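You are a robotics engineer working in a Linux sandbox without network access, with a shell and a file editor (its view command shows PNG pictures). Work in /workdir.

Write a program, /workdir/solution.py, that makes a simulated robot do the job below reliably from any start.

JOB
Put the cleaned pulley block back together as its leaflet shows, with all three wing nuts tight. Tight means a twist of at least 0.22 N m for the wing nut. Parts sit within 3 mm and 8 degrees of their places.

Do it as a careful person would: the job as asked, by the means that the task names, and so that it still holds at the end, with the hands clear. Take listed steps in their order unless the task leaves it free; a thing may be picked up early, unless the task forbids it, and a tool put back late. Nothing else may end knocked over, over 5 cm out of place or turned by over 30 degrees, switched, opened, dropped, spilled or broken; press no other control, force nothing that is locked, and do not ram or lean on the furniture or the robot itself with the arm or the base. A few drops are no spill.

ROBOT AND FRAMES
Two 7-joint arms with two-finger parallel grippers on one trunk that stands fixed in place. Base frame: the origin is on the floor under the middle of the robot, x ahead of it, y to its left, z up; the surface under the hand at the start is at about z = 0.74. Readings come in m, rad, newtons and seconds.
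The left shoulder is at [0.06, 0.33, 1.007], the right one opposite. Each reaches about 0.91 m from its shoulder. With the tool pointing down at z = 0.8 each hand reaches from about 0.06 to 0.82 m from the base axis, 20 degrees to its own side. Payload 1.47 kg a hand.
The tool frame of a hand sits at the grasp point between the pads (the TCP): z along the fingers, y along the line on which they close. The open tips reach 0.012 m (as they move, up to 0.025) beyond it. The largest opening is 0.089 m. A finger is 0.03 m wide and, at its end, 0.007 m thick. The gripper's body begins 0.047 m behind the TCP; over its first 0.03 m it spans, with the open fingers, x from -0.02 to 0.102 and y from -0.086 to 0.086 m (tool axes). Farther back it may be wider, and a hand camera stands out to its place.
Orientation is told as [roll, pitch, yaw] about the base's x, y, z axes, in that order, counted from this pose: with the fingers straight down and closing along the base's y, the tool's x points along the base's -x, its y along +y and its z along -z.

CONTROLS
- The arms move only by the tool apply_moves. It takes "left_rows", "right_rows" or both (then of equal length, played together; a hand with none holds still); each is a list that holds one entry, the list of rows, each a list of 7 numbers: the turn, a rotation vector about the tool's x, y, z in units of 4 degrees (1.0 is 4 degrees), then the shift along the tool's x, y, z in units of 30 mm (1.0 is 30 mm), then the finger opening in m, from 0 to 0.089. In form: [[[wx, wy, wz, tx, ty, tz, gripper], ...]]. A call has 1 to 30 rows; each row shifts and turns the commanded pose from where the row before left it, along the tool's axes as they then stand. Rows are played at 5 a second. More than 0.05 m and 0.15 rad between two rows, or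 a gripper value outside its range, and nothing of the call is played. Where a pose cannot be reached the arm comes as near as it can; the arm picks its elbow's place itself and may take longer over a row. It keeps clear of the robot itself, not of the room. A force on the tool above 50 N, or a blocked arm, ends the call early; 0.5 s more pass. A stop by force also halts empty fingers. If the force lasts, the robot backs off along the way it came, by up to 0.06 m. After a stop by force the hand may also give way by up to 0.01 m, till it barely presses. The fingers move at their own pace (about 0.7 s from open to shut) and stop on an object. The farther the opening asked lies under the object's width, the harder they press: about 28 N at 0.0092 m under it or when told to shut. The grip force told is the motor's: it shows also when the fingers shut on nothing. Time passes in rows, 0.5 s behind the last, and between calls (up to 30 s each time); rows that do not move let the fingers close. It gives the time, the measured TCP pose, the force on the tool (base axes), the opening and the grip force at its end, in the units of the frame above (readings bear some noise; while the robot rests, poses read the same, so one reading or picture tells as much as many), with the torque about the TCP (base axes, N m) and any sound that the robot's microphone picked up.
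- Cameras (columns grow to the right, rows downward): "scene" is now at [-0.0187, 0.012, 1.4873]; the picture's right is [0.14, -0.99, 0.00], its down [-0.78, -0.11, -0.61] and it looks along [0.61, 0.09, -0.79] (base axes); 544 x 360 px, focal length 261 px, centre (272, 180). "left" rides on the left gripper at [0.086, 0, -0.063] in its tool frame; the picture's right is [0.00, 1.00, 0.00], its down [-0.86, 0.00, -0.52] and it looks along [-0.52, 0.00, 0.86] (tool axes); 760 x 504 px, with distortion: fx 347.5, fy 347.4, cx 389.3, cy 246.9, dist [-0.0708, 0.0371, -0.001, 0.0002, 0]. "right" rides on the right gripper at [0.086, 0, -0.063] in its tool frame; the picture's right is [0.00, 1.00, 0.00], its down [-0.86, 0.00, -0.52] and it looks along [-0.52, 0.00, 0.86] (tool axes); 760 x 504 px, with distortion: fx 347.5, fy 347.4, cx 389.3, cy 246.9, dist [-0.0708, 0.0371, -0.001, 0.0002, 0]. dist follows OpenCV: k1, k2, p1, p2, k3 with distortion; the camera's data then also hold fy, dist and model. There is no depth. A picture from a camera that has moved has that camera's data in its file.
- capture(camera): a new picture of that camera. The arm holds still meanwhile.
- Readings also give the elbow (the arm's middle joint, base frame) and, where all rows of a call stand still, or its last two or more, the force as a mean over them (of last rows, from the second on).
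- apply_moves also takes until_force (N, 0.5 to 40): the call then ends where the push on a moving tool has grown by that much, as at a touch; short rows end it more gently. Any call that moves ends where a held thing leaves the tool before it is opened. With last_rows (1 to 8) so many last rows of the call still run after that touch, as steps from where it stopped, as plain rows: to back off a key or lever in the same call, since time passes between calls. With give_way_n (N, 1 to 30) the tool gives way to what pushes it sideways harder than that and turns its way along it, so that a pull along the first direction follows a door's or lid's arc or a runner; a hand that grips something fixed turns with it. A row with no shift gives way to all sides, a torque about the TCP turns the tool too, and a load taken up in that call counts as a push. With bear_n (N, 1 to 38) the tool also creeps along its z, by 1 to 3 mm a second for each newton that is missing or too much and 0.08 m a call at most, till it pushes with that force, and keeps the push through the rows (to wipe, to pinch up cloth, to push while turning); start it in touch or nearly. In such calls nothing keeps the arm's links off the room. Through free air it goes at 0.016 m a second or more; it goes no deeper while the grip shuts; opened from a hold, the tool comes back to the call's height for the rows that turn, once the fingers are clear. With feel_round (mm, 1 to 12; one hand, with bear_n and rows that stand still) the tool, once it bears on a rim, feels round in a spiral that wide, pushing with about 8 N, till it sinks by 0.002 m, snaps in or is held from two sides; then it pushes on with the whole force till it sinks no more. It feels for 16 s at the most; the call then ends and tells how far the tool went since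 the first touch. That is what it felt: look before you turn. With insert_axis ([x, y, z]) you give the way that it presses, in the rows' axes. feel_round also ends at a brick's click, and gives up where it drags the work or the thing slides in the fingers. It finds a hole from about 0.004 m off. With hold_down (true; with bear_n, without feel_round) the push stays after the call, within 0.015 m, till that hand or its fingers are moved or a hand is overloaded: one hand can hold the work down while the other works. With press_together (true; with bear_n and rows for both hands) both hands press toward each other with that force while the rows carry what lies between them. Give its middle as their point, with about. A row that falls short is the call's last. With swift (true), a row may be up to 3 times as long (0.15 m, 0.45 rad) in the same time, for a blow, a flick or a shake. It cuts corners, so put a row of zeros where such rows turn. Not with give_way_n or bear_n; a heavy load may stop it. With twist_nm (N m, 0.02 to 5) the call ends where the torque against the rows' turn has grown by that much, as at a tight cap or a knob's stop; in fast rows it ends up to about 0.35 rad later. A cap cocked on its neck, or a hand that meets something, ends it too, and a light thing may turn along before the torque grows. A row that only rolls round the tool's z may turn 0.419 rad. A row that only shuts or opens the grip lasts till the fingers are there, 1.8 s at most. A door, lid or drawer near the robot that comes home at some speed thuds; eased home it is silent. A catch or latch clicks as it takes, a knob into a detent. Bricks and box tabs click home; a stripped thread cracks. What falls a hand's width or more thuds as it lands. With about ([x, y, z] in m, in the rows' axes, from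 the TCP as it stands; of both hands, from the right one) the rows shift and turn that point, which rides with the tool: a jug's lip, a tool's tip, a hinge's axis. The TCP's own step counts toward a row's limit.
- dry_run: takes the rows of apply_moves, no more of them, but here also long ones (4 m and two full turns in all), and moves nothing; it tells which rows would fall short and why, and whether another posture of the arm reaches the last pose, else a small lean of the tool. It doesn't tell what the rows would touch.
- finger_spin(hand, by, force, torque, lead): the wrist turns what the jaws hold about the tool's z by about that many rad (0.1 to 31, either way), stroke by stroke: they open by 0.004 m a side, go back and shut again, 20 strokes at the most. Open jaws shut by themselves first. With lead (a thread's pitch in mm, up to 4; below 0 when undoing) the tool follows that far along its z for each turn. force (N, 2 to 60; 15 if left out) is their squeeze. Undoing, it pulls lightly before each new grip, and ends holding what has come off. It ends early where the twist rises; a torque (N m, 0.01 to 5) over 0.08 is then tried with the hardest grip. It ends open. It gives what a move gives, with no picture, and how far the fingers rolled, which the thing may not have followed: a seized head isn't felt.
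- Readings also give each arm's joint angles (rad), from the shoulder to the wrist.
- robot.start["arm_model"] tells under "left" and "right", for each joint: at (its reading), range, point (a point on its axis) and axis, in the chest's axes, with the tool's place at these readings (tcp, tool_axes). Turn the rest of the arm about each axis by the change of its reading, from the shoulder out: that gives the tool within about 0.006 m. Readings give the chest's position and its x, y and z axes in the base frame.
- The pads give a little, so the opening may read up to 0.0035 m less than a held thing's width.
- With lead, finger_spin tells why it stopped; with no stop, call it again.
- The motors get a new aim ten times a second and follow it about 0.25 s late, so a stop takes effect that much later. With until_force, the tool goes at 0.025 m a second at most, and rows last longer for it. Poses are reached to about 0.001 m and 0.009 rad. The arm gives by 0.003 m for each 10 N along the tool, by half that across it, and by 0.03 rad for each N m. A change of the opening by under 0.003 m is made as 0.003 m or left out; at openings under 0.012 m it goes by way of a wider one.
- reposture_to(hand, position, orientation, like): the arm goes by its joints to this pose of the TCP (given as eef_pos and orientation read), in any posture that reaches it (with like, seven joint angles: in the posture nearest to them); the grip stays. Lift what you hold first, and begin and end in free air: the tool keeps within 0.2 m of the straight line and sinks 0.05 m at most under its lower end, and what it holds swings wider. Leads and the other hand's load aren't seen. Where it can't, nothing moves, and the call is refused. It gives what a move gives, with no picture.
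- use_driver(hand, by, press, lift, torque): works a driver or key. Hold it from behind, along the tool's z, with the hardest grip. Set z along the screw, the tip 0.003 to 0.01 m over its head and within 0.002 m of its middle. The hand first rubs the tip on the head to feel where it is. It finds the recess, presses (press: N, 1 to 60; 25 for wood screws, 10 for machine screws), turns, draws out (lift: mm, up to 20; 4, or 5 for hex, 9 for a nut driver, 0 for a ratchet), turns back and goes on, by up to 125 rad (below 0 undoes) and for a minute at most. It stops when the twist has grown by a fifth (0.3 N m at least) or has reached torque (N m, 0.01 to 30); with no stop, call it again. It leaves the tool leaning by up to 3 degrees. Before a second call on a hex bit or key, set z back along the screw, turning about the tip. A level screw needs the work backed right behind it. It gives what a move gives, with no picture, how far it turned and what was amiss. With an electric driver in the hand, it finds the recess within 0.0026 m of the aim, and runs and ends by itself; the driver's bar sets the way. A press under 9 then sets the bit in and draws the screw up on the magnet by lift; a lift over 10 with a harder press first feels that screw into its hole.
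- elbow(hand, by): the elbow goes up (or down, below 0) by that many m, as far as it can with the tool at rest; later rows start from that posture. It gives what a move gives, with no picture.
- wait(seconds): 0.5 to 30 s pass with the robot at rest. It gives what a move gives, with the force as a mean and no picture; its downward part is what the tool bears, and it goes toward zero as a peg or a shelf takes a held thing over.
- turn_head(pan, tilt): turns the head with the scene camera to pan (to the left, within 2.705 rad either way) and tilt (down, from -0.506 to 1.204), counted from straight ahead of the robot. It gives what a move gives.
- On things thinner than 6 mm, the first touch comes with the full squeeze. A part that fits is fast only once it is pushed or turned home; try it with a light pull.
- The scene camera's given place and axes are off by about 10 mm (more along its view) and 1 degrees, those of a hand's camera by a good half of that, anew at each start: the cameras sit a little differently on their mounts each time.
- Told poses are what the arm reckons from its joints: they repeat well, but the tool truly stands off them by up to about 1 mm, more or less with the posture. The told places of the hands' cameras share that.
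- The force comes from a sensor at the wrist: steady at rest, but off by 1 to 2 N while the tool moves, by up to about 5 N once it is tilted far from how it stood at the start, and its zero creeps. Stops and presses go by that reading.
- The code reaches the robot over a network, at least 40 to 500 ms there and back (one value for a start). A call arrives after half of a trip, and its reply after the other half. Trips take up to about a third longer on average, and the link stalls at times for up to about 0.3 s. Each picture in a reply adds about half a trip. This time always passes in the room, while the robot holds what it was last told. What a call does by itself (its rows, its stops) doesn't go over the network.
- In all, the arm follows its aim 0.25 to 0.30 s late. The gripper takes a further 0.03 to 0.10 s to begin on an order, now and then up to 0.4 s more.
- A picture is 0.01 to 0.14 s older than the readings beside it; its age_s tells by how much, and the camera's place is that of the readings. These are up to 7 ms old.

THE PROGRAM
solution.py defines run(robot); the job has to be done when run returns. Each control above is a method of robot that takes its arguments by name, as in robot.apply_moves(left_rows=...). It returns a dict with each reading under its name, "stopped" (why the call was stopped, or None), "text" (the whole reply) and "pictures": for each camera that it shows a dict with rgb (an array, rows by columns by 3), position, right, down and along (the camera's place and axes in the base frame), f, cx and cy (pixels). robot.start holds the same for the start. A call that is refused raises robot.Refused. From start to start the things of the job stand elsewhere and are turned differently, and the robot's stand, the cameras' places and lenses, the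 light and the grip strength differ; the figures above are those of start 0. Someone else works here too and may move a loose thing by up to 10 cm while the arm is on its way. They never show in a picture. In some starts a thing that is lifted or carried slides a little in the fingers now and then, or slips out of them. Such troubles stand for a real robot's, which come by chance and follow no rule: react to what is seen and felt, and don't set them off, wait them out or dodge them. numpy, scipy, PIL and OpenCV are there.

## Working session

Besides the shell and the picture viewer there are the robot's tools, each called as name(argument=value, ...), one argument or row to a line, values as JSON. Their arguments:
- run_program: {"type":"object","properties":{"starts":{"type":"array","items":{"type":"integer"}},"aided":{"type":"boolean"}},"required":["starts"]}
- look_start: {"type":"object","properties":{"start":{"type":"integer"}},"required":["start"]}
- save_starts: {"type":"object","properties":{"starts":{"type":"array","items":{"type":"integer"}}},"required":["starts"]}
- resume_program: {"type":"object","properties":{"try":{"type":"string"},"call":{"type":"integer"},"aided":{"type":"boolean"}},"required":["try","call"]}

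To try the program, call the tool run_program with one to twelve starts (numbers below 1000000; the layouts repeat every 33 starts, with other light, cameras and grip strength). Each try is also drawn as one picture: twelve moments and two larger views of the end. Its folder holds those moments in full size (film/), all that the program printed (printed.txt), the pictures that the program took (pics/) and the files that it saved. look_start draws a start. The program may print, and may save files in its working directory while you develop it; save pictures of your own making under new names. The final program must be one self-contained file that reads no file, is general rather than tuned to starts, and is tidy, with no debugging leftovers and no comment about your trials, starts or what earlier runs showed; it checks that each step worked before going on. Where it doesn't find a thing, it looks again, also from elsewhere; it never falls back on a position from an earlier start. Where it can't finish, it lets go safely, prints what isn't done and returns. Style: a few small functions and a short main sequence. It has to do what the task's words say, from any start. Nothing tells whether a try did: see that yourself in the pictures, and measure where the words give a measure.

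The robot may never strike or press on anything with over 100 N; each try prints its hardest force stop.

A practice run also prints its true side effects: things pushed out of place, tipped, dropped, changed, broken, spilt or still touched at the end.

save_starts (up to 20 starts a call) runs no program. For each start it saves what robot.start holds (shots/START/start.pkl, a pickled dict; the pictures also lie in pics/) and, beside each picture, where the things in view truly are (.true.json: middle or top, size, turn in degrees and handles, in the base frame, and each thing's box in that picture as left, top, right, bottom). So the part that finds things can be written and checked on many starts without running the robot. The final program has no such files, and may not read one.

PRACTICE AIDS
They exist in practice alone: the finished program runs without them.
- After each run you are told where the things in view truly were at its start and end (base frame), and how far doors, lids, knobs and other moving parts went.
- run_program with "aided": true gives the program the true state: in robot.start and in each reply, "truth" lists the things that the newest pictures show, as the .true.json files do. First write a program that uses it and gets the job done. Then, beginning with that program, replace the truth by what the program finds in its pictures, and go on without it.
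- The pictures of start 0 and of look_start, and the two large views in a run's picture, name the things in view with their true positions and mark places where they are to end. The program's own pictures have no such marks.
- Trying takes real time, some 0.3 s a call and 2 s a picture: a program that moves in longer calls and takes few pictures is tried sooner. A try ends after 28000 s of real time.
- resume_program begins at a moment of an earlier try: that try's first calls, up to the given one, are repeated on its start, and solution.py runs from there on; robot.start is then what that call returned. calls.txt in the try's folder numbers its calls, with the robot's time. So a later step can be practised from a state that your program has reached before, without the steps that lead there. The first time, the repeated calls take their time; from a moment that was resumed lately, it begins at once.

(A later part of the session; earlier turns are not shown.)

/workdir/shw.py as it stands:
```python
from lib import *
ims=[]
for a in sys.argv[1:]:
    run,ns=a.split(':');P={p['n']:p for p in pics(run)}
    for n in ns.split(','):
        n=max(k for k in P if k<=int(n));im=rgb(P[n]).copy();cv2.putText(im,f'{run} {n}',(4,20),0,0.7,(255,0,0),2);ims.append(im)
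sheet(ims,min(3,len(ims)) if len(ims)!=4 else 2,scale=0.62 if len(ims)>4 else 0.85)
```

```bash
cd /workdir && python shw.py 026_start101:230,271 026_start102:297 026_start109:244 026_start115:286,470; ./lg 026_start101 | sed -n '/^\[224\] INJ/,/^\[250\]/p' | cut -c1-130; ./lg 026_start115 | sed -n '/^\[421\] INJ/,/^\[478\]/p' | grep -v -e search -e block| cut -c1-130;  ./lg 026_start106 | sed -n '/^\[411\] INJ/,/^\[445\]/p' | grep -v -e block| cut -c1-130; ./lg 026_start106 | tail -42 | grep -e INJ -e TROU -e STATE -e drag -e 'put down'| cut -c1-130
```

```text
[224] INJECTED hook [510.08 122.59 839.22 106.68  -0.11]
[224] STATE dropped t 501.1
[224] TROUBLE injected
[228] locate hook False 0.74 0.35 0.2 [529.2  131.74 740.    86.47] True
[230] locate hook False 0.74 0.98 0.78 [559.25 139.89 740.   122.01] True
[230] search hook [510.06 122.67 740.  ] [559.25 139.89 740.   122.01] 1
[232] locate hook False 0.74 0.98 0.72 [559.01 139.72 740.   121.9 ] True
[234] hover hook False left 0.0 0.0 0.73 [0.   1.96 0.   0.  ]
[236] gripped 0.024 [ 0.62 -0.14  0.1  -0.09  0.17]
[239] seat hook True [ 0.1  -0.08 31.4  -0.27 -0.23] [-0.2  0.3 -1.1]
[241] felt round [ 2.4   2.52 -4.7  -0.16 -0.11] [ 0.5 -1.6  2.9]
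[242] TROUBLE the hook has not gone down its pin
[244] put down hook True [399.55  90.51 748.5  148.89]
[248] block left [2.8  3.53 0.   1.37] 0.9 0.92 0.9
[250] on hook -0.06 [-1.96 -1.96  0.    6.45]
[421] INJECTED cover plate [ 623.42  -71.62  830.19 -176.18    0.17]
[421] STATE dropped t 895.8
[421] TROUBLE injected
[425] locate cover plate False 0.754 0.25 0.14 [635.3  -85.95 754.   -12.88] True
[425] locate cover plate False 0.74 0.25 0.0 [632.04 -86.89 740.   -12.35] True
[427] locate cover plate False 0.754 0.64 0.51 [649.87 -93.83 754.   -11.59] True
[427] locate cover plate False 0.74 0.54 0.47 [648.62 -92.78 740.    -9.99] True
[429] locate cover plate False 0.754 0.94 0.43 [648.19 -93.15 754.   -11.99] True
[429] locate cover plate False 0.74 0.92 0.48 [647.88 -92.74 740.    -9.66] True
[431] hover cover plate False right 0.0 180.0 0.64 [ 0.   -1.72  0.    2.15]
[433] gripped 0.0 [2.46 3.6  9.69 0.27 0.57]
[433] TROUBLE the jaws have not closed on the cover plate
[438] locate cover plate False 0.754 0.33 0.18 [657.7  -99.51 754.    16.24] True
[438] locate cover plate False 0.74 0.35 0.14 [661.98 -99.07 740.    16.18] True
[440] locate cover plate False 0.754 0.59 0.49 [658.71 -64.96 754.   -20.49] True
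[440] locate cover plate False 0.74 0.58 0.52 [660.57 -61.39 740.   -20.42] True
[442] locate cover plate False 0.754 0.88 0.49 [659.72 -62.26 754.   -23.7 ] True
[442] locate cover plate False 0.74 0.9 0.42 [658.8  -64.06 740.   -23.93] True
[444] hover cover plate False right 0.0 180.0 0.62 [1.72 0.   0.   0.  ]
[446] gripped 0.0 [-0.6  -0.18 -0.33 -0.11 -0.11]
[446] TROUBLE the jaws have not closed on the cover plate
[450] locate cover plate False 0.754 0.44 0.26 [673.69 -44.37 754.   -27.32] True
[450] locate cover plate False 0.74 0.36 0.22 [667.93 -47.98 740.   -14.66] True
[452] locate cover plate False 0.754 0.37 0.38 [673.6  -44.68 754.   -26.84] True
[452] locate cover plate False 0.74 0.56 0.85 [671.31 -38.94 740.   -24.79] True
[454] locate cover plate False 0.754 0.66 0.17 [671.21 -38.36 754.   -27.4 ] True
[454] locate cover plate False 0.74 0.91 0.92 [671.37 -38.94 740.   -24.78] True
[456] drag 119.99999999999999 [ 0.23 -0.43  4.69 -0.    0.11] [ 0.1 -0.2  1.2]
[457] dragged None [-37.37  65.17   4.79  -0.     0.11] [ 0.2 -0.1  0.8]
[463] locate cover plate False 0.754 0.22 0.2 [674.42   2.5  754.    16.  ] True
[463] locate cover plate False 0.74 0.21 0.17 [651.73  29.84 740.    55.57] True
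[468] locate cover plate False 0.754 0.35 0.6 [671.45 -37.99 754.   -27.14] True
[468] locate cover plate False 0.74 0.36 0.93 [671.06 -37.97 740.   -24.57] True
[474] locate cover plate False 0.754 0.65 0.23 [671.56 -40.04 754.   -25.69] True
[474] locate cover plate False 0.74 0.92 0.91 [671.14 -37.83 740.   -24.83] True
[476] hover cover plate False right 0.0 180.0 0.97 [0. 0. 0. 0.]
[477] touch [ 0.77  1.46 14.25  0.22  0.  ]
[477] TROUBLE the fingers have met something over the cover plate
[480] locate cover plate False 0.754 0.66 0.28 [671.96 -36.18 754.   -24.68] True
[480] locate cover plate False 0.74 0.91 0.91 [670.85 -37.75 740.   -24.86] True
[482] drag 119.99999999999999 [-0.42 -0.01  4.37 -0.    0.  ] [ 0.  -0.1  1.3]
[483] dragged None [-37.72  65.49   4.37  -0.     0.  ] [0.3 0.2 0.4]
[489] locate cover plate False 0.754 0.22 0.2 [674.65   5.43 754.    17.93] True
[489] locate cover plate False 0.74 0.21 0.16 [634.13  39.24 740.    76.54] True
[491] locate cover plate False 0.754 0.35 0.6 [672.22 -37.02 754.   -26.78] True
[491] locate cover plate False 0.74 0.37 0.9 [671.58 -37.24 740.   -24.6 ] True
[496] locate cover plate False 0.754 0.65 0.17 [672.07 -36.03 754.   -26.61] True
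[496] locate cover plate False 0.74 0.89 0.92 [671.56 -36.88 740.   -24.88] True
[498] hover cover plate False right 0.0 180.0 0.97 [0. 0. 0. 0.]
[499] touch [ 0.81  4.02 13.04  0.55  0.29]
[499] TROUBLE the fingers have met something over the cover plate
[502] locate cover plate False 0.754 0.65 0.2 [671.29 -36.27 754.   -27.82] True
[502] locate cover plate False 0.74 0.9 0.92 [671.49 -36.7  740.   -24.85] True
[504] drag 119.99999999999999 [ 1.25 -0.14  4.43 -0.17 -0.23] [-0.3  0.   1.3]
[505] dragged None [-36.95  64.66   4.23  -0.11  -0.23] [0.  0.1 0.8]
[511] locate cover plate False 0.754 0.21 0.16 [670.49  15.68 754.    28.65] True
[511] locate cover plate False 0.74 0.21 0.17 [652.63  31.74 740.    55.08] True
[513] locate cover plate False 0.754 0.35 0.61 [672.41 -35.   754.   -25.24] True
[513] locate cover plate False 0.74 0.36 0.9 [671.36 -36.3  740.   -24.49] True
[518] locate cover plate False 0.754 0.66 0.18 [671.7  -35.85 754.   -27.53] True
[518] locate cover plate False 0.74 0.9 0.93 [671.46 -35.93 740.   -24.77] True
[520] hover cover plate False right 0.0 180.0 0.97 [0. 0. 0. 0.]
[521] touch [ 0.35  1.88 13.95  0.44  0.17]
[521] TROUBLE the fingers have met something over the cover plate
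[524] locate cover plate False 0.754 0.64 0.29 [672.42 -34.21 754.   -24.69] True
[524] locate cover plate False 0.74 0.89 0.93 [671.52 -35.89 740.   -24.75] True
[526] drag 119.99999999999999 [ 0.27 -0.15  4.76 -0.   -0.11] [0.  0.4 0.8]
[527] dragged None [-37.43  65.25   4.16  -0.    -0.11] [0.2 0.1 0.3]
[533] locate cover plate False 0.754 0.22 0.18 [644.46  40.32 754.    66.31] True
[533] locate cover plate False 0.74 0.21 0.17 [664.61  20.8  740.    37.94] True
[538] locate cover plate False 0.754 0.34 0.64 [672.88 -34.4  754.   -25.6 ] True
[538] locate cover plate False 0.74 0.36 0.92 [671.7  -35.45 740.   -24.51] True
[543] locate cover plate False 0.754 0.61 0.28 [672.32 -33.17 754.   -24.65] True
[543] locate cover plate False 0.74 0.89 0.95 [671.5  -35.21 740.   -24.7 ] True
[548] hover cover plate False right 0.0 180.0 0.97 [0. 0. 0. 0.]
[549] touch [ 1.07  0.86 13.86  0.09  0.11]
[549] TROUBLE the fingers have met something over the cover plate
[552] locate cover plate False 0.754 0.62 0.28 [672.7  -33.55 754.   -24.58] True
[552] locate cover plate False 0.74 0.88 0.94 [671.64 -35.12 740.   -24.7 ] True
[554] drag 119.99999999999999 [ 0.25 -0.08  4.62 -0.34 -0.11] [ 0.1 -0.1  1.1]
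[555] dragged None [-37.35  64.22   4.22  -0.34  -0.11] [ 0.2 -0.1  0. ]
[561] locate cover plate False 0.754 0.21 0.21 [674.82   9.13 754.    19.45] True
[561] locate cover plate False 0.74 0.21 0.18 [663.4   24.38 740.    41.15] True
[563] locate cover plate False 0.754 0.34 0.6 [672.8  -34.78 754.   -26.98] True
[563] locate cover plate False 0.74 0.35 0.93 [672.11 -34.8  740.   -24.48] True
[568] locate cover plate False 0.754 0.61 0.16 [672.55 -34.17 754.   -27.51] True
[568] locate cover plate False 0.74 0.88 0.94 [672.25 -34.29 740.   -24.73] True
[570] hover cover plate False right 0.0 180.0 0.97 [0. 0. 0. 0.]
[571] touch [ 0.23  1.2  13.98  0.35  0.11]
[571] TROUBLE the fingers have met something over the cover plate
[411] INJECTED washer [403.86 -36.28 833.99  97.17   0.11]
[411] STATE dropped t 911.9
[411] TROUBLE injected
[418] locate washer False 0.74 0.2 0.15 [417.62 -43.17 740.     0.  ] True
[418] locate washer False 0.755 0.17 0.0 [412.94 -22.47 755.     0.  ] True
[423] locate washer False 0.74 0.79 0.98 [482.47  -2.49 740.     0.  ] True
[423] locate washer False 0.755 0.75 0.54 [477.11  -4.85 755.     0.  ] True
[423] search washer [403.84 -36.17 740.  ] None 0
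[425] locate washer False 0.74 0.98 1.0 [482.75  -2.53 740.     0.  ] True
[425] locate washer False 0.755 0.97 0.38 [482.74   0.93 755.     0.  ] True
[425] search washer [480.  40. 740.] [482.75  -2.53 740.     0.  ] 1
[427] locate washer False 0.74 0.99 1.0 [482.8   -2.63 740.     0.  ] True
[427] locate washer False 0.755 0.97 0.41 [482.39  -2.01 755.     0.  ] True
[429] hover washer False right 0.0 135.0 0.99 [0. 0. 0. 0.]
[431] gripped 0.0221 [ 0.78  0.26 -0.71  0.24  0.11]
[434] seat washer False [-0.51 -0.25  2.1  -0.03 -0.11] [0.7 0.5 0. ]
[438] on washer 0.78 [0.6 0.6 0.  0. ]
[438] STATE washer t 967.5
[440] locate wing nut True 0.74 0.38 0.24 [ 757.05  -64.54  740.   -172.72] True
[440] locate wing nut False 0.74 0.95 0.87 [748.19 -65.81 740.    74.66] True
[442] drag 180.0 [ 0.16  0.8  10.06  0.21 -0.08] [0.5 0.  0.6]
[443] dragged None [-75.24   0.3   11.06  -0.21  -0.02] [ 0.5  0.2 -0.1]
[448] locate wing nut True 0.74 0.24 0.13 [676.87 -57.07 740.   134.04] True
[448] locate wing nut False 0.74 0.22 0.0 [685.11 -53.41 740.   -36.47] True
[450] locate wing nut True 0.74 0.43 0.24 [752.87 -64.65 740.   156.18] True
[450] locate wing nut False 0.74 0.93 0.86 [748.74 -66.27 740.    77.14] True
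[450] search wing nut [672.76 -65.7  740.  ] [748.74 -66.27 740.    77.14] 1
[452] locate wing nut True 0.74 0.38 0.25 [741.15 -59.03 740.   -42.06] True
[452] locate wing nut False 0.74 0.94 0.85 [748.47 -66.35 740.    77.37] True
[454] drag 180.0 [ 0.06 -0.13  9.89  0.21 -0.31] [0.1 0.4 0.8]
[455] dragged None [-74.24  -0.03  10.39  -0.32  -0.19] [0.5 0.1 0. ]
[460] locate wing nut True 0.74 0.25 0.12 [676.61 -57.84 740.   133.45] True
[460] locate wing nut False 0.74 0.19 0.1 [686.41 -52.23 740.    28.5 ] True
[462] locate wing nut True 0.74 0.45 0.21 [752.94 -64.71 740.   158.87] True
[462] locate wing nut False 0.74 0.91 0.9 [ 748.87  -66.37  740.   -101.15] True
[462] search wing nut [673.76 -66.03 740.  ] [ 748.87  -66.37  740.   -101.15] 1
[464] locate wing nut True 0.74 0.36 0.29 [ 758.06  -64.35  740.   -164.87] True
[464] locate wing nut False 0.74 0.95 0.86 [748.71 -66.42 740.    78.51] True
[466] drag 180.0 [ 0.48  0.26 10.04 -0.02 -0.25] [-0.7 -0.2  1.8]
[467] dragged None [-74.12   0.86  10.34  -0.02  -0.13] [ 0.5  0.2 -0.1]
[472] locate wing nut True 0.74 0.24 0.16 [675.23 -57.29 740.   128.78] True
[472] locate wing nut False 0.74 0.17 0.0 [688.28 -62.74 740.    52.49] True
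[474] locate wing nut True 0.74 0.41 0.2 [752.13 -63.87 740.   163.05] True
[474] locate wing nut False 0.74 0.94 0.88 [748.72 -66.03 740.   -99.89] True
[474] search wing nut [673.88 -65.14 740.  ] [748.72 -66.03 740.   -99.89] 1
[476] locate wing nut True 0.74 0.35 0.17 [741.18 -61.58 740.   -34.95] True
[476] locate wing nut False 0.74 0.94 0.86 [748.64 -66.02 740.    79.99] True
[478] drag 180.0 [ 0.58  0.5   9.59 -0.09 -0.02] [0.6 0.  0.6]
[479] dragged None [-73.72  -0.4   10.79  -0.09   0.1 ] [0.7 0.2 0. ]
[484] locate wing nut True 0.74 0.26 0.2 [678.87 -56.81 740.   144.43] True
[484] locate wing nut False 0.74 0.22 0.13 [684.96 -52.29 740.   -23.36] True
[486] locate wing nut True 0.74 0.42 0.21 [750.58 -65.43 740.   169.75] True
[486] locate wing nut False 0.74 0.81 0.89 [748.48 -66.82 740.    81.19] True
[486] search wing nut [674.28 -66.4  740.  ] [748.48 -66.82 740.    81.19] 1
[488] locate wing nut True 0.74 0.37 0.3 [740.69 -60.33 740.   -38.59] True
[488] locate wing nut False 0.74 0.94 0.86 [748.5  -66.9  740.    81.17] True
[490] drag 180.0 [ 0.47 -0.22  9.58 -0.26 -0.19] [0.9 0.5 0.7]
[491] dragged None [-74.23  -0.22  10.78  -0.26  -0.19] [0.9 0.2 0. ]
[496] locate wing nut True 0.74 0.28 0.18 [683.83 -56.56 740.   115.5 ] True
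[496] locate wing nut False 0.74 0.23 0.18 [686.7  -52.14 740.   -23.98] True
[498] locate wing nut True 0.74 0.39 0.34 [ 750.58  -66.13  740.   -187.1 ] True
[498] locate wing nut False 0.74 0.71 0.86 [748.54 -66.37 740.    82.83] True
[498] search wing nut [673.77 -66.22 740.  ] [748.54 -66.37 740.    82.83] 1
[500] locate wing nut True 0.74 0.35 0.3 [740.41 -60.28 740.   -35.02] True
[500] locate wing nut False 0.74 0.95 0.92 [748.35 -66.29 740.    82.79] True
[502] drag 180.0 [ 0.42  0.64  9.84 -0.02 -0.19] [0.6 0.3 0.3]
[503] dragged None [-74.28   0.04  10.34   0.02  -0.02] [ 0.7  0.5 -0.2]
[508] locate wing nut True 0.74 0.27 0.18 [678.28 -56.64 740.   117.88] True
[508] locate wing nut False 0.74 0.19 0.08 [670.74 -59.93 740.   -72.66] True
[510] locate wing nut True 0.74 0.41 0.21 [ 751.45  -65.22  740.   -180.8 ] True
[510] locate wing nut False 0.74 0.88 0.86 [747.93 -65.86 740.   -96.71] True
[510] search wing nut [673.72 -65.96 740.  ] [747.93 -65.86 740.   -96.71] 1
[512] locate wing nut True 0.74 0.37 0.28 [740.27 -59.33 740.   -36.4 ] True
[512] locate wing nut False 0.74 0.95 0.9 [748.31 -65.86 740.    83.1 ] True
[514] drag 180.0 [-0.19  0.35  9.47  0.09 -0.08] [0.4 0.  0.7]
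[515] dragged None [-74.39  -0.45  10.27   0.09  -0.02] [0.8 0.  0. ]
[520] locate wing nut True 0.74 0.26 0.21 [679.28 -56.33 740.   116.13] True
[520] locate wing nut False 0.74 0.2 0.15 [679.65 -51.43 740.   -24.86] True
[522] locate wing nut True 0.74 0.43 0.25 [750.33 -64.89 740.   173.48] True
[522] locate wing nut False 0.74 0.94 0.84 [748.5  -65.76 740.    84.  ] True
[522] search wing nut [673.61 -66.45 740.  ] [748.5  -65.76 740.    84.  ] 1
[524] locate wing nut True 0.74 0.36 0.28 [ 755.79  -58.45  740.   -134.05] True
[524] locate wing nut False 0.74 0.95 0.86 [748.32 -65.78 740.    83.83] True
[526] drag 180.0 [0.85 0.46 9.43 0.03 0.1 ] [-0.5 -0.2  2.8]
[527] dragged None [-74.15  -0.24  10.73  -0.09   0.1 ] [0.7 0.3 0.2]
[528] TROUBLE can't get an upright hold of the wing nut
[535] locate wing nut True 0.74 0.27 0.18 [676.59 -57.32 740.   134.1 ] True
[535] locate wing nut False 0.74 0.19 0.11 [680.66 -51.78 740.    20.93] True
[537] locate wing nut True 0.74 0.44 0.24 [750.56 -65.32 740.   168.07] True
[537] locate wing nut False 0.74 0.92 0.92 [747.53 -66.31 740.   -95.42] True
[537] search wing nut [673.85 -66.24 740.  ] [747.53 -66.31 740.   -95.42] 1
[539] locate wing nut True 0.74 0.35 0.28 [739.28 -60.31 740.   -35.63] True
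[539] locate wing nut False 0.74 0.95 0.88 [747.59 -66.2  740.    84.21] True
[541] drag 180.0 [ 0.38  0.5   9.75  0.21 -0.08] [0.8 0.3 0.5]
[542] dragged None [-74.92   0.8   10.15  -0.32  -0.02] [ 1.   0.  -0.1]
[547] locate wing nut True 0.74 0.25 0.17 [679.91 -57.73 740.   134.37] True
[547] locate wing nut False 0.74 0.21 0.15 [688.58 -52.67 740.   -23.54] True
[549] locate wing nut True 0.74 0.41 0.21 [ 749.18  -65.2   740.   -185.6 ] True
[549] locate wing nut False 0.74 0.92 0.88 [747.18 -65.82 740.   -95.28] True
[549] search wing nut [673.08 -65.2  740.  ] [747.18 -65.82 740.   -95.28] 1
[551] locate wing nut True 0.74 0.37 0.22 [ 756.32  -62.5   740.   -161.2 ] True
[551] locate wing nut False 0.74 0.95 0.88 [747.25 -65.76 740.    84.84] True
[553] drag 180.0 [ 0.69  0.15  9.43 -0.21 -0.19] [0.6 0.2 0.6]
[554] dragged None [-74.61  -0.75  10.33  -0.09  -0.08] [0.8 0.2 0.1]
[559] locate wing nut True 0.74 0.31 0.13 [675.22 -56.9  740.   135.53] True
[559] locate wing nut False 0.74 0.2 0.15 [682.51 -52.17 740.   -25.91] True
[561] locate wing nut True 0.74 0.39 0.18 [714.33 -65.15 740.   172.27] True
[561] locate wing nut False 0.74 0.94 0.88 [708.97 -67.28 740.    85.77] True
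[561] search wing nut [673.39 -66.75 740.  ] [708.97 -67.28 740.    85.77] 1
[563] locate wing nut True 0.74 0.35 0.24 [700.38 -61.17 740.   -32.7 ] True
[563] locate wing nut False 0.74 0.95 0.84 [708.84 -67.12 740.    85.49] True
[565] hover wing nut False right 0.0 180.0 0.9 [0.  0.6 0.  0. ]
[567] gripped 0.0152 [-0.18  0.21  0.19  0.2  -0.17]
[569] INJECTED wing nut [358.56  51.36 839.59 -37.99   0.06]
[569] STATE dropped t 1269.8
[569] TROUBLE injected
[576] locate wing nut True 0.74 0.08 0.0 [367.81  67.54 740.   -65.57] True
[576] locate wing nut False 0.74 0.1 0.0 [370.71  66.24 740.   -49.4 ] True
[581] locate wing nut True 0.74 0.35 0.25 [ 405.74   32.99  740.   -146.15] True
[581] locate wing nut False 0.74 0.93 0.81 [403.44  35.23 740.   -46.3 ] True
[581] search wing nut [358.71  51.24 740.  ] [403.44  35.23 740.   -46.3 ] 1
[583] locate wing nut True 0.74 0.34 0.28 [393.88  32.53 740.    15.73] True
[583] locate wing nut False 0.74 0.96 0.85 [403.07  35.3  740.   -46.52] True
[585] hover wing nut False left 0.0 180.0 0.9 [0.6 0.  0.  0. ]
[586] touch [ 0.86  0.36  7.82  0.14 -0.11]
[586] TROUBLE the fingers have met something over the wing nut
[589] locate wing nut True 0.74 0.31 0.18 [ 404.12   39.61  740.   -136.88] True
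[589] locate wing nut False 0.74 0.96 0.81 [402.93  35.37 740.   -46.05] True
[591] drag 315.0 [ 0.63  0.3   9.45 -0.02 -0.11] [-0.1  0.5  1. ]
[592] dragged None [ 52.63 -52.8    9.55  -0.02  -0.11] [-0.2  0.2  0.6]
[598] locate wing nut True 0.74 0.34 0.2 [ 455.39  -13.62  740.   -156.23] True
[598] locate wing nut False 0.74 0.93 0.88 [456.06 -16.48 740.   -44.81] True
[603] hover wing nut False right 0.0 180.0 0.87 [ 0.   -0.6   0.   -3.09]
[605] gripped 0.0152 [-0.46 -0.78 -0.61  0.2   0.06]
[609] seat wing nut True [ 0.19  0.01  7.3  -0.09 -0.17] [0.5 0.2 0.7]
[610] started False [ 357.     50.25  824.99 -218.08   -0.11] [ 0.1 -1.4  4.8] [-0.13  0.09  0.03]
[614] STATE nut t 1373.1
[619] locate wing nut True 0.74 0.36 0.2 [ 707.93  152.42  740.   -157.69] True
[619] locate wing nut False 0.74 0.96 0.83 [699.28 149.42 740.    88.78] True
[621] hover wing nut False left 0.0 0.0 0.89 [ 0.  -1.2  0.   0. ]
[623] gripped 0.0152 [-0.42 -0.49  0.5   0.03  0.11]
[625] INJECTED wing nut [526.12  71.81 801.38 155.1   -0.11]
[625] STATE dropped t 1399.9
[625] TROUBLE injected
[632] locate wing nut True 0.74 0.33 0.18 [540.77  81.02 740.   -97.21] True
[632] locate wing nut False 0.74 0.19 0.12 [541.75  70.46 740.    30.51] True
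[634] locate wing nut True 0.74 0.8 0.7 [563.04  74.05 740.    65.99] True
[634] locate wing nut False 0.74 0.31 0.19 [566.81  91.28 740.    71.98] True
[634] search wing nut [525.67  72.02 740.  ] [563.04  74.05 740.    65.99] 1
[636] locate wing nut True 0.74 0.85 0.64 [562.53  73.88 740.    64.39] True
[636] locate wing nut False 0.74 0.32 0.26 [568.66  80.88 740.   -84.31] True
[638] hover wing nut True left 0.0 0.0 0.64 [3.   3.6  0.   3.11]
[640] gripped 0.0333 [ 1.31  0.33 -0.23  0.12  0.  ]
[643] put down wing nut True [469.65  74.51 750.35 148.1 ]
[648] locate wing nut True 0.74 0.33 0.26 [467.08  75.2  740.    46.23] True
[648] locate wing nut False 0.74 0.94 0.79 [474.26  82.17 740.   -14.77] True
[650] hover wing nut False left 0.0 180.0 0.86 [0.6 0.  0.  0. ]
[652] gripped 0.0152 [ 0.2   0.27 -0.72 -0.16 -0.11]
[655] seat wing nut True [-0.32  0.1   7.4   0.26  0.23] [0.8 0.1 1.1]
[656] started False [353.85  -3.95 825.18  41.2    0.23] [0.  0.7 3.8] [0.03 0.14 0.04]
[660] STATE nut t 1473.2
[666] locate wing nut True 0.74 0.41 0.21 [ 645.88 -188.55  740.   -138.27] True
[666] locate wing nut False 0.74 0.93 0.83 [ 637.48 -194.85  740.    -19.22] True
[668] hover wing nut False right 0.0 180.0 0.87 [ 0.  -0.6  0.   0. ]
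[670] gripped 0.0152 [ 1.17  0.07 -0.25 -0.06  0.  ]
[672] INJECTED wing nut [ 565.67 -160.73  800.24 -161.17    0.11]
[672] STATE dropped t 1499.8
[672] TROUBLE injected
[676] locate wing nut True 0.74 0.18 0.0 [ 562.25 -152.08  740.    146.05] True
[676] locate wing nut False 0.74 0.25 0.23 [ 578.75 -175.24  740.     -8.2 ] True
[678] locate wing nut True 0.74 0.39 0.18 [ 607.44 -176.01  740.    -91.14] True
[678] locate wing nut False 0.74 0.93 0.84 [ 604.31 -177.6   740.     -2.92] True
[678] search wing nut [ 564.65 -161.08  740.  ] [ 604.31 -177.6   740.     -2.92] 1
[680] locate wing nut True 0.74 0.37 0.26 [ 607.42 -186.31  740.    112.66] True
[680] locate wing nut False 0.74 0.94 0.84 [ 604.36 -177.67  740.     -2.96] True
[682] hover wing nut False right 0.0 180.0 0.87 [ 0.6 -0.6  0.   0. ]
[684] gripped 0.0152 [-0.38  0.57 -0.37 -0.05  0.  ]
[687] seat wing nut True [ 0.61 -0.1   7.8   0.06  0.11] [0.3 0.5 0.7]
[688] started False [ 350.48  -58.9   825.53 -227.19    0.  ] [-1.   1.1  4.1] [-0.09  0.08  0.03]
[692] STATE nut t 1537.1
[625] INJECTED wing nut [526.12  71.81 801.38 155.1   -0.11]
[625] STATE dropped t 1399.9
[625] TROUBLE injected
[643] put down wing nut True [469.65  74.51 750.35 148.1 ]
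[660] STATE nut t 1473.2
[672] INJECTED wing nut [ 565.67 -160.73  800.24 -161.17    0.11]
[672] STATE dropped t 1499.8
[672] TROUBLE injected
[692] STATE nut t 1537.1
```

View /workdir/v/a.png

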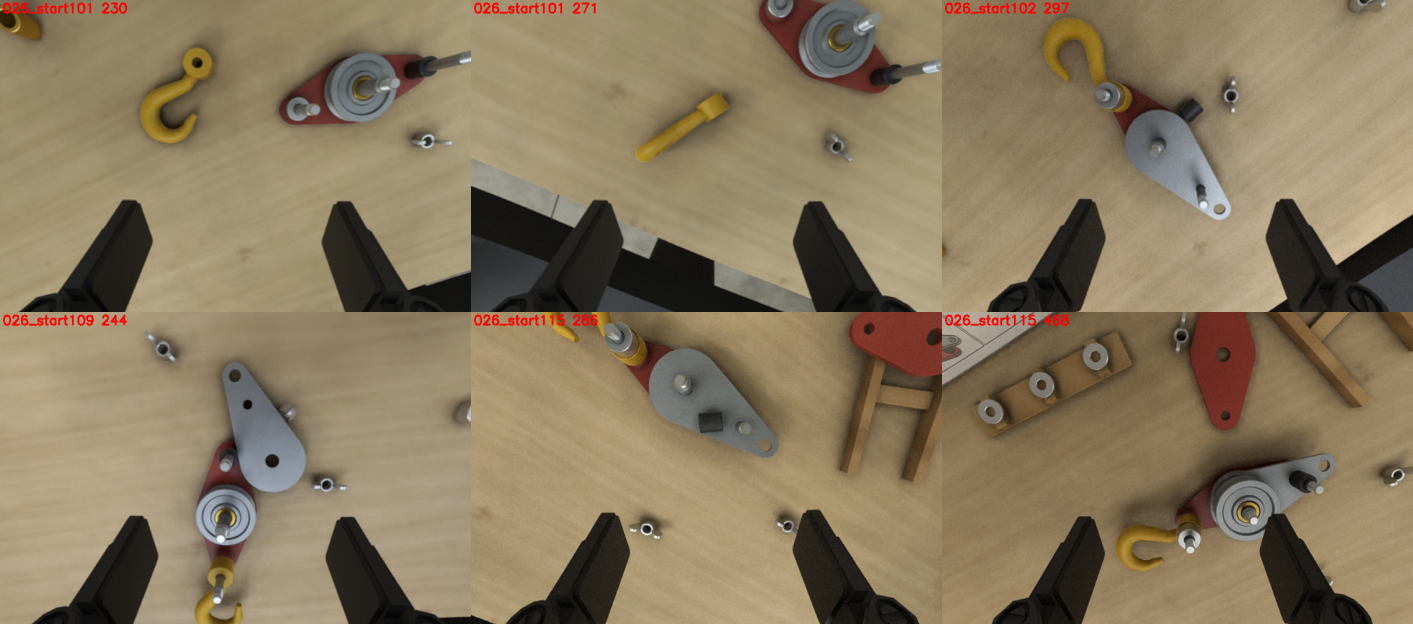

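```bash
cd /workdir && awk -F'[][]' '$2>=222 && $2<=245' runs/026_start101/log.txt | grep -v -e locate -e '   pic' -e search | sed -e 's/ q \[[^]]*\]//' -e 's/    apply//' | cut -c1-230 | tail -17; ./lg 026_start101 | grep block | sed -n 10,16p | cut -c1-100; echo; for r in 023_start0 023_start9 023_start15 023_start27 023_start22 026_start101 026_start102 026_start106 026_start109 026_start115; do grep -h -B1 'felt round' runs/$r/log.txt >/dev/null; ./lg $r | grep -B1 'felt round' | grep seat | cut -c1-90 | sed "s/^/$r /"; done
```

```text
[234] hover hook False left 0.0 0.0 0.73 [0.   1.96 0.   0.  ]
[235]  l 7 {'until_force': 6} [0.5595, 0.1396, 0.7662] [-0.1, 0.1, 121.7] F [0.4, 0.1, 0.5] M [-0.01, 0.04, 0.02] w 0.0356 0.0 t 519.8 
[236]  l 2  [0.5604, 0.1395, 0.7666] [-0.1, 0.2, 121.8] F [0.5, -0.5, 0.7] M [0.09, 0.07, 0.02] w 0.024 27.9 t 520.9 
[236] gripped 0.024 [ 0.62 -0.14  0.1  -0.09  0.17]
[237]  l 15  [0.4895, 0.0763, 0.8387] [0.4, 0.2, 84.2] F [-0.5, 0.4, -0.7] M [-0.09, -0.08, 0.01] w 0.024 27.6 t 524.5 
[238]  l 3 {'until_force': 4} [0.4894, 0.0763, 0.8296] [-0.1, 0.2, 83.7] F [-0.2, -0.7, -0.8] M [0.06, -0.03, 0.02] w 0.024 28.4 t 525.7 
[239]  l 15 {'until_force': 4.5} [0.4894, 0.0765, 0.815] [0.0, -0.2, 83.7] F [-0.2, 0.3, -1.1] M [-0.04, -0.03, 0.01] w 0.024 27.7 t 527.6 stopped in row 6 (left hand): the force on the tool changed by as much as w
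[239] seat hook True [ 0.1  -0.08 31.4  -0.27 -0.23] [-0.2  0.3 -1.1]
[240]  l 5 {'bear_n': 10, 'feel_round': 3, 'insert_axis': [0.003999989333341866, -4.336808689942018e-19, 0.9999920000106665]} [0.4924, 0.0786, 0.779] [-0.1, -0.1, 83.2] F [-2.0, -0.6, 9.2] M [0.04, -0.03, 0.01] w 0.024 28.0 t 546.
[241]  l 3  [0.4917, 0.0791, 0.7789] [0.1, -0.1, 83.8] F [0.5, -1.6, 2.9] M [-0.01, 0.02, 0.03] w 0.024 27.6 t 548.0 
[241] felt round [ 2.4   2.52 -4.7  -0.16 -0.11] [ 0.5 -1.6  2.9]
[242]  l 15 {'until_force': 8} [0.4909, 0.0799, 0.8376] [0.2, -0.1, 83.8] F [-0.1, 0.3, -0.8] M [-0.08, -0.03, 0.02] w 0.024 28.4 t 551.6 
[242] TROUBLE the hook has not gone down its pin
[243]  l 19  [0.4008, 0.0899, 0.7873] [0.1, -0.5, 148.8] F [0.8, -0.5, 2.7] M [0.06, 0.06, 0.02] w 0.016 27.6 t 556.2 
[244]  l 9 {'until_force': 4} [0.4007, 0.0902, 0.7751] [0.1, 0.2, 148.8] F [-0.3, 0.3, 2.3] M [0.01, 0.0, 0.02] w 0.016 27.7 t 558.0 stopped in row 6 (left hand): the force on the tool changed by as much as w
[244] put down hook True [399.55  90.51 748.5  148.89]
[245]  l 2  [0.4007, 0.0903, 0.7751] [0.1, 0.2, 148.8] F [0.1, 0.4, 0.3] M [-0.06, -0.01, 0.02] w 0.0236 0.0 t 559.2 
[215] block left [ 0.05 -0.    0.   -0.04] 0.94 0.95 0.94
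[248] block left [2.8  3.53 0.   1.37] 0.9 0.92 0.9
[278] block left [ 0.11  0.04  0.   -0.03] 0.94 0.95 0.94
[322] block left [-0.06 -0.14  0.    0.  ] 0.95 0.94 0.94
[369] block left [ 0.04  0.    0.   -0.  ] 0.95 0.96 0.98
[407] block left [-0.01  0.    0.   -0.05] 0.94 0.89 0.87
[445] block left [0.12 0.02 0.   0.05] 0.92 0.88 0.9

023_start0 [204] seat spacer True [ 0.15  0.69 22.1   0.16  0.  ] [-0.1  0.1  0.2]
023_start0 [224] seat bush True [ 0.28 -0.9  19.9  -0.07 -0.06] [-0.1  0.4 -0.3]
023_start0 [240] seat sheave True [ 1.6   0.25 17.9   0.17  0.  ] [-0.2  0.7 -1.7]
023_start0 [310] seat washer True [ 0.03 -0.37  8.9  -0.02  0.11] [-0.7  0.3  0.5]
023_start9 [125] seat bush True [ 0.23 -0.04 42.2   0.03  0.11] [-0.1 -0.2 -0.4]
023_start9 [223] seat bush True [-1.04  0.02 22.2  -0.18  0.  ] [-0.2  0.3  0. ]
023_start15 [159] seat middle plate True [-0.26  0.36 23.6   0.1   0.  ] [-0.1  0.5 -1.2]
023_start15 [190] seat spacer True [ 0.45  0.02 21.9  -0.   -0.11] [-0.3 -0.3  0.2]
023_start27 [191] seat collar True [-0.02 -0.06 16.5  -0.06 -0.11] [ 0.   0.  -0.6]
023_start27 [220] seat bush True [ 0.4  -0.2  20.7  -0.21 -0.11] [-0.4  0.1 -0.2]
023_start27 [284] seat washer True [ 0.04 -0.68  8.6  -0.03  0.23] [ 0.5  0.  -0.7]
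026_start101 [188] seat bush True [ 0.51  0.31 44.1   0.01 -0.17] [-0.2 -0.3 -0.2]
026_start101 [239] seat hook True [ 0.1  -0.08 31.4  -0.27 -0.23] [-0.2  0.3 -1.1]
026_start102 [114] seat collar True [ 0.4   0.08 55.1   0.32  0.06] [-0.3  0.   0.8]
026_start102 [247] seat collar True [ 0.06 -0.04 26.1  -0.41  0.  ] [ 0.2 -0.2 -0.2]
026_start106 [167] seat hook True [ 0.15 -0.61 32.    0.11  0.11] [ 0.3 -0.2 -1.4]
026_start106 [217] seat collar True [-0.07 -0.12 16.3  -0.14  0.  ] [ 0.2  0.1 -0.3]
026_start106 [341] seat sheave True [-0.11  0.01 26.7   0.04 -0.11] [ 0.2  0.4 -1.5]
026_start106 [368] seat cover plate True [ 0.18  0.29 14.4  -0.06  0.  ] [ 0.2  0.2 -2.1]
026_start115 [156] seat sheave True [ 0.08  0.22 17.7   0.17  0.  ] [ 0.2  0.  -2.1]
026_start115 [371] seat spacer True [ 0.22  0.14 31.    0.2  -0.11] [0.3 0.1 0.4]
```

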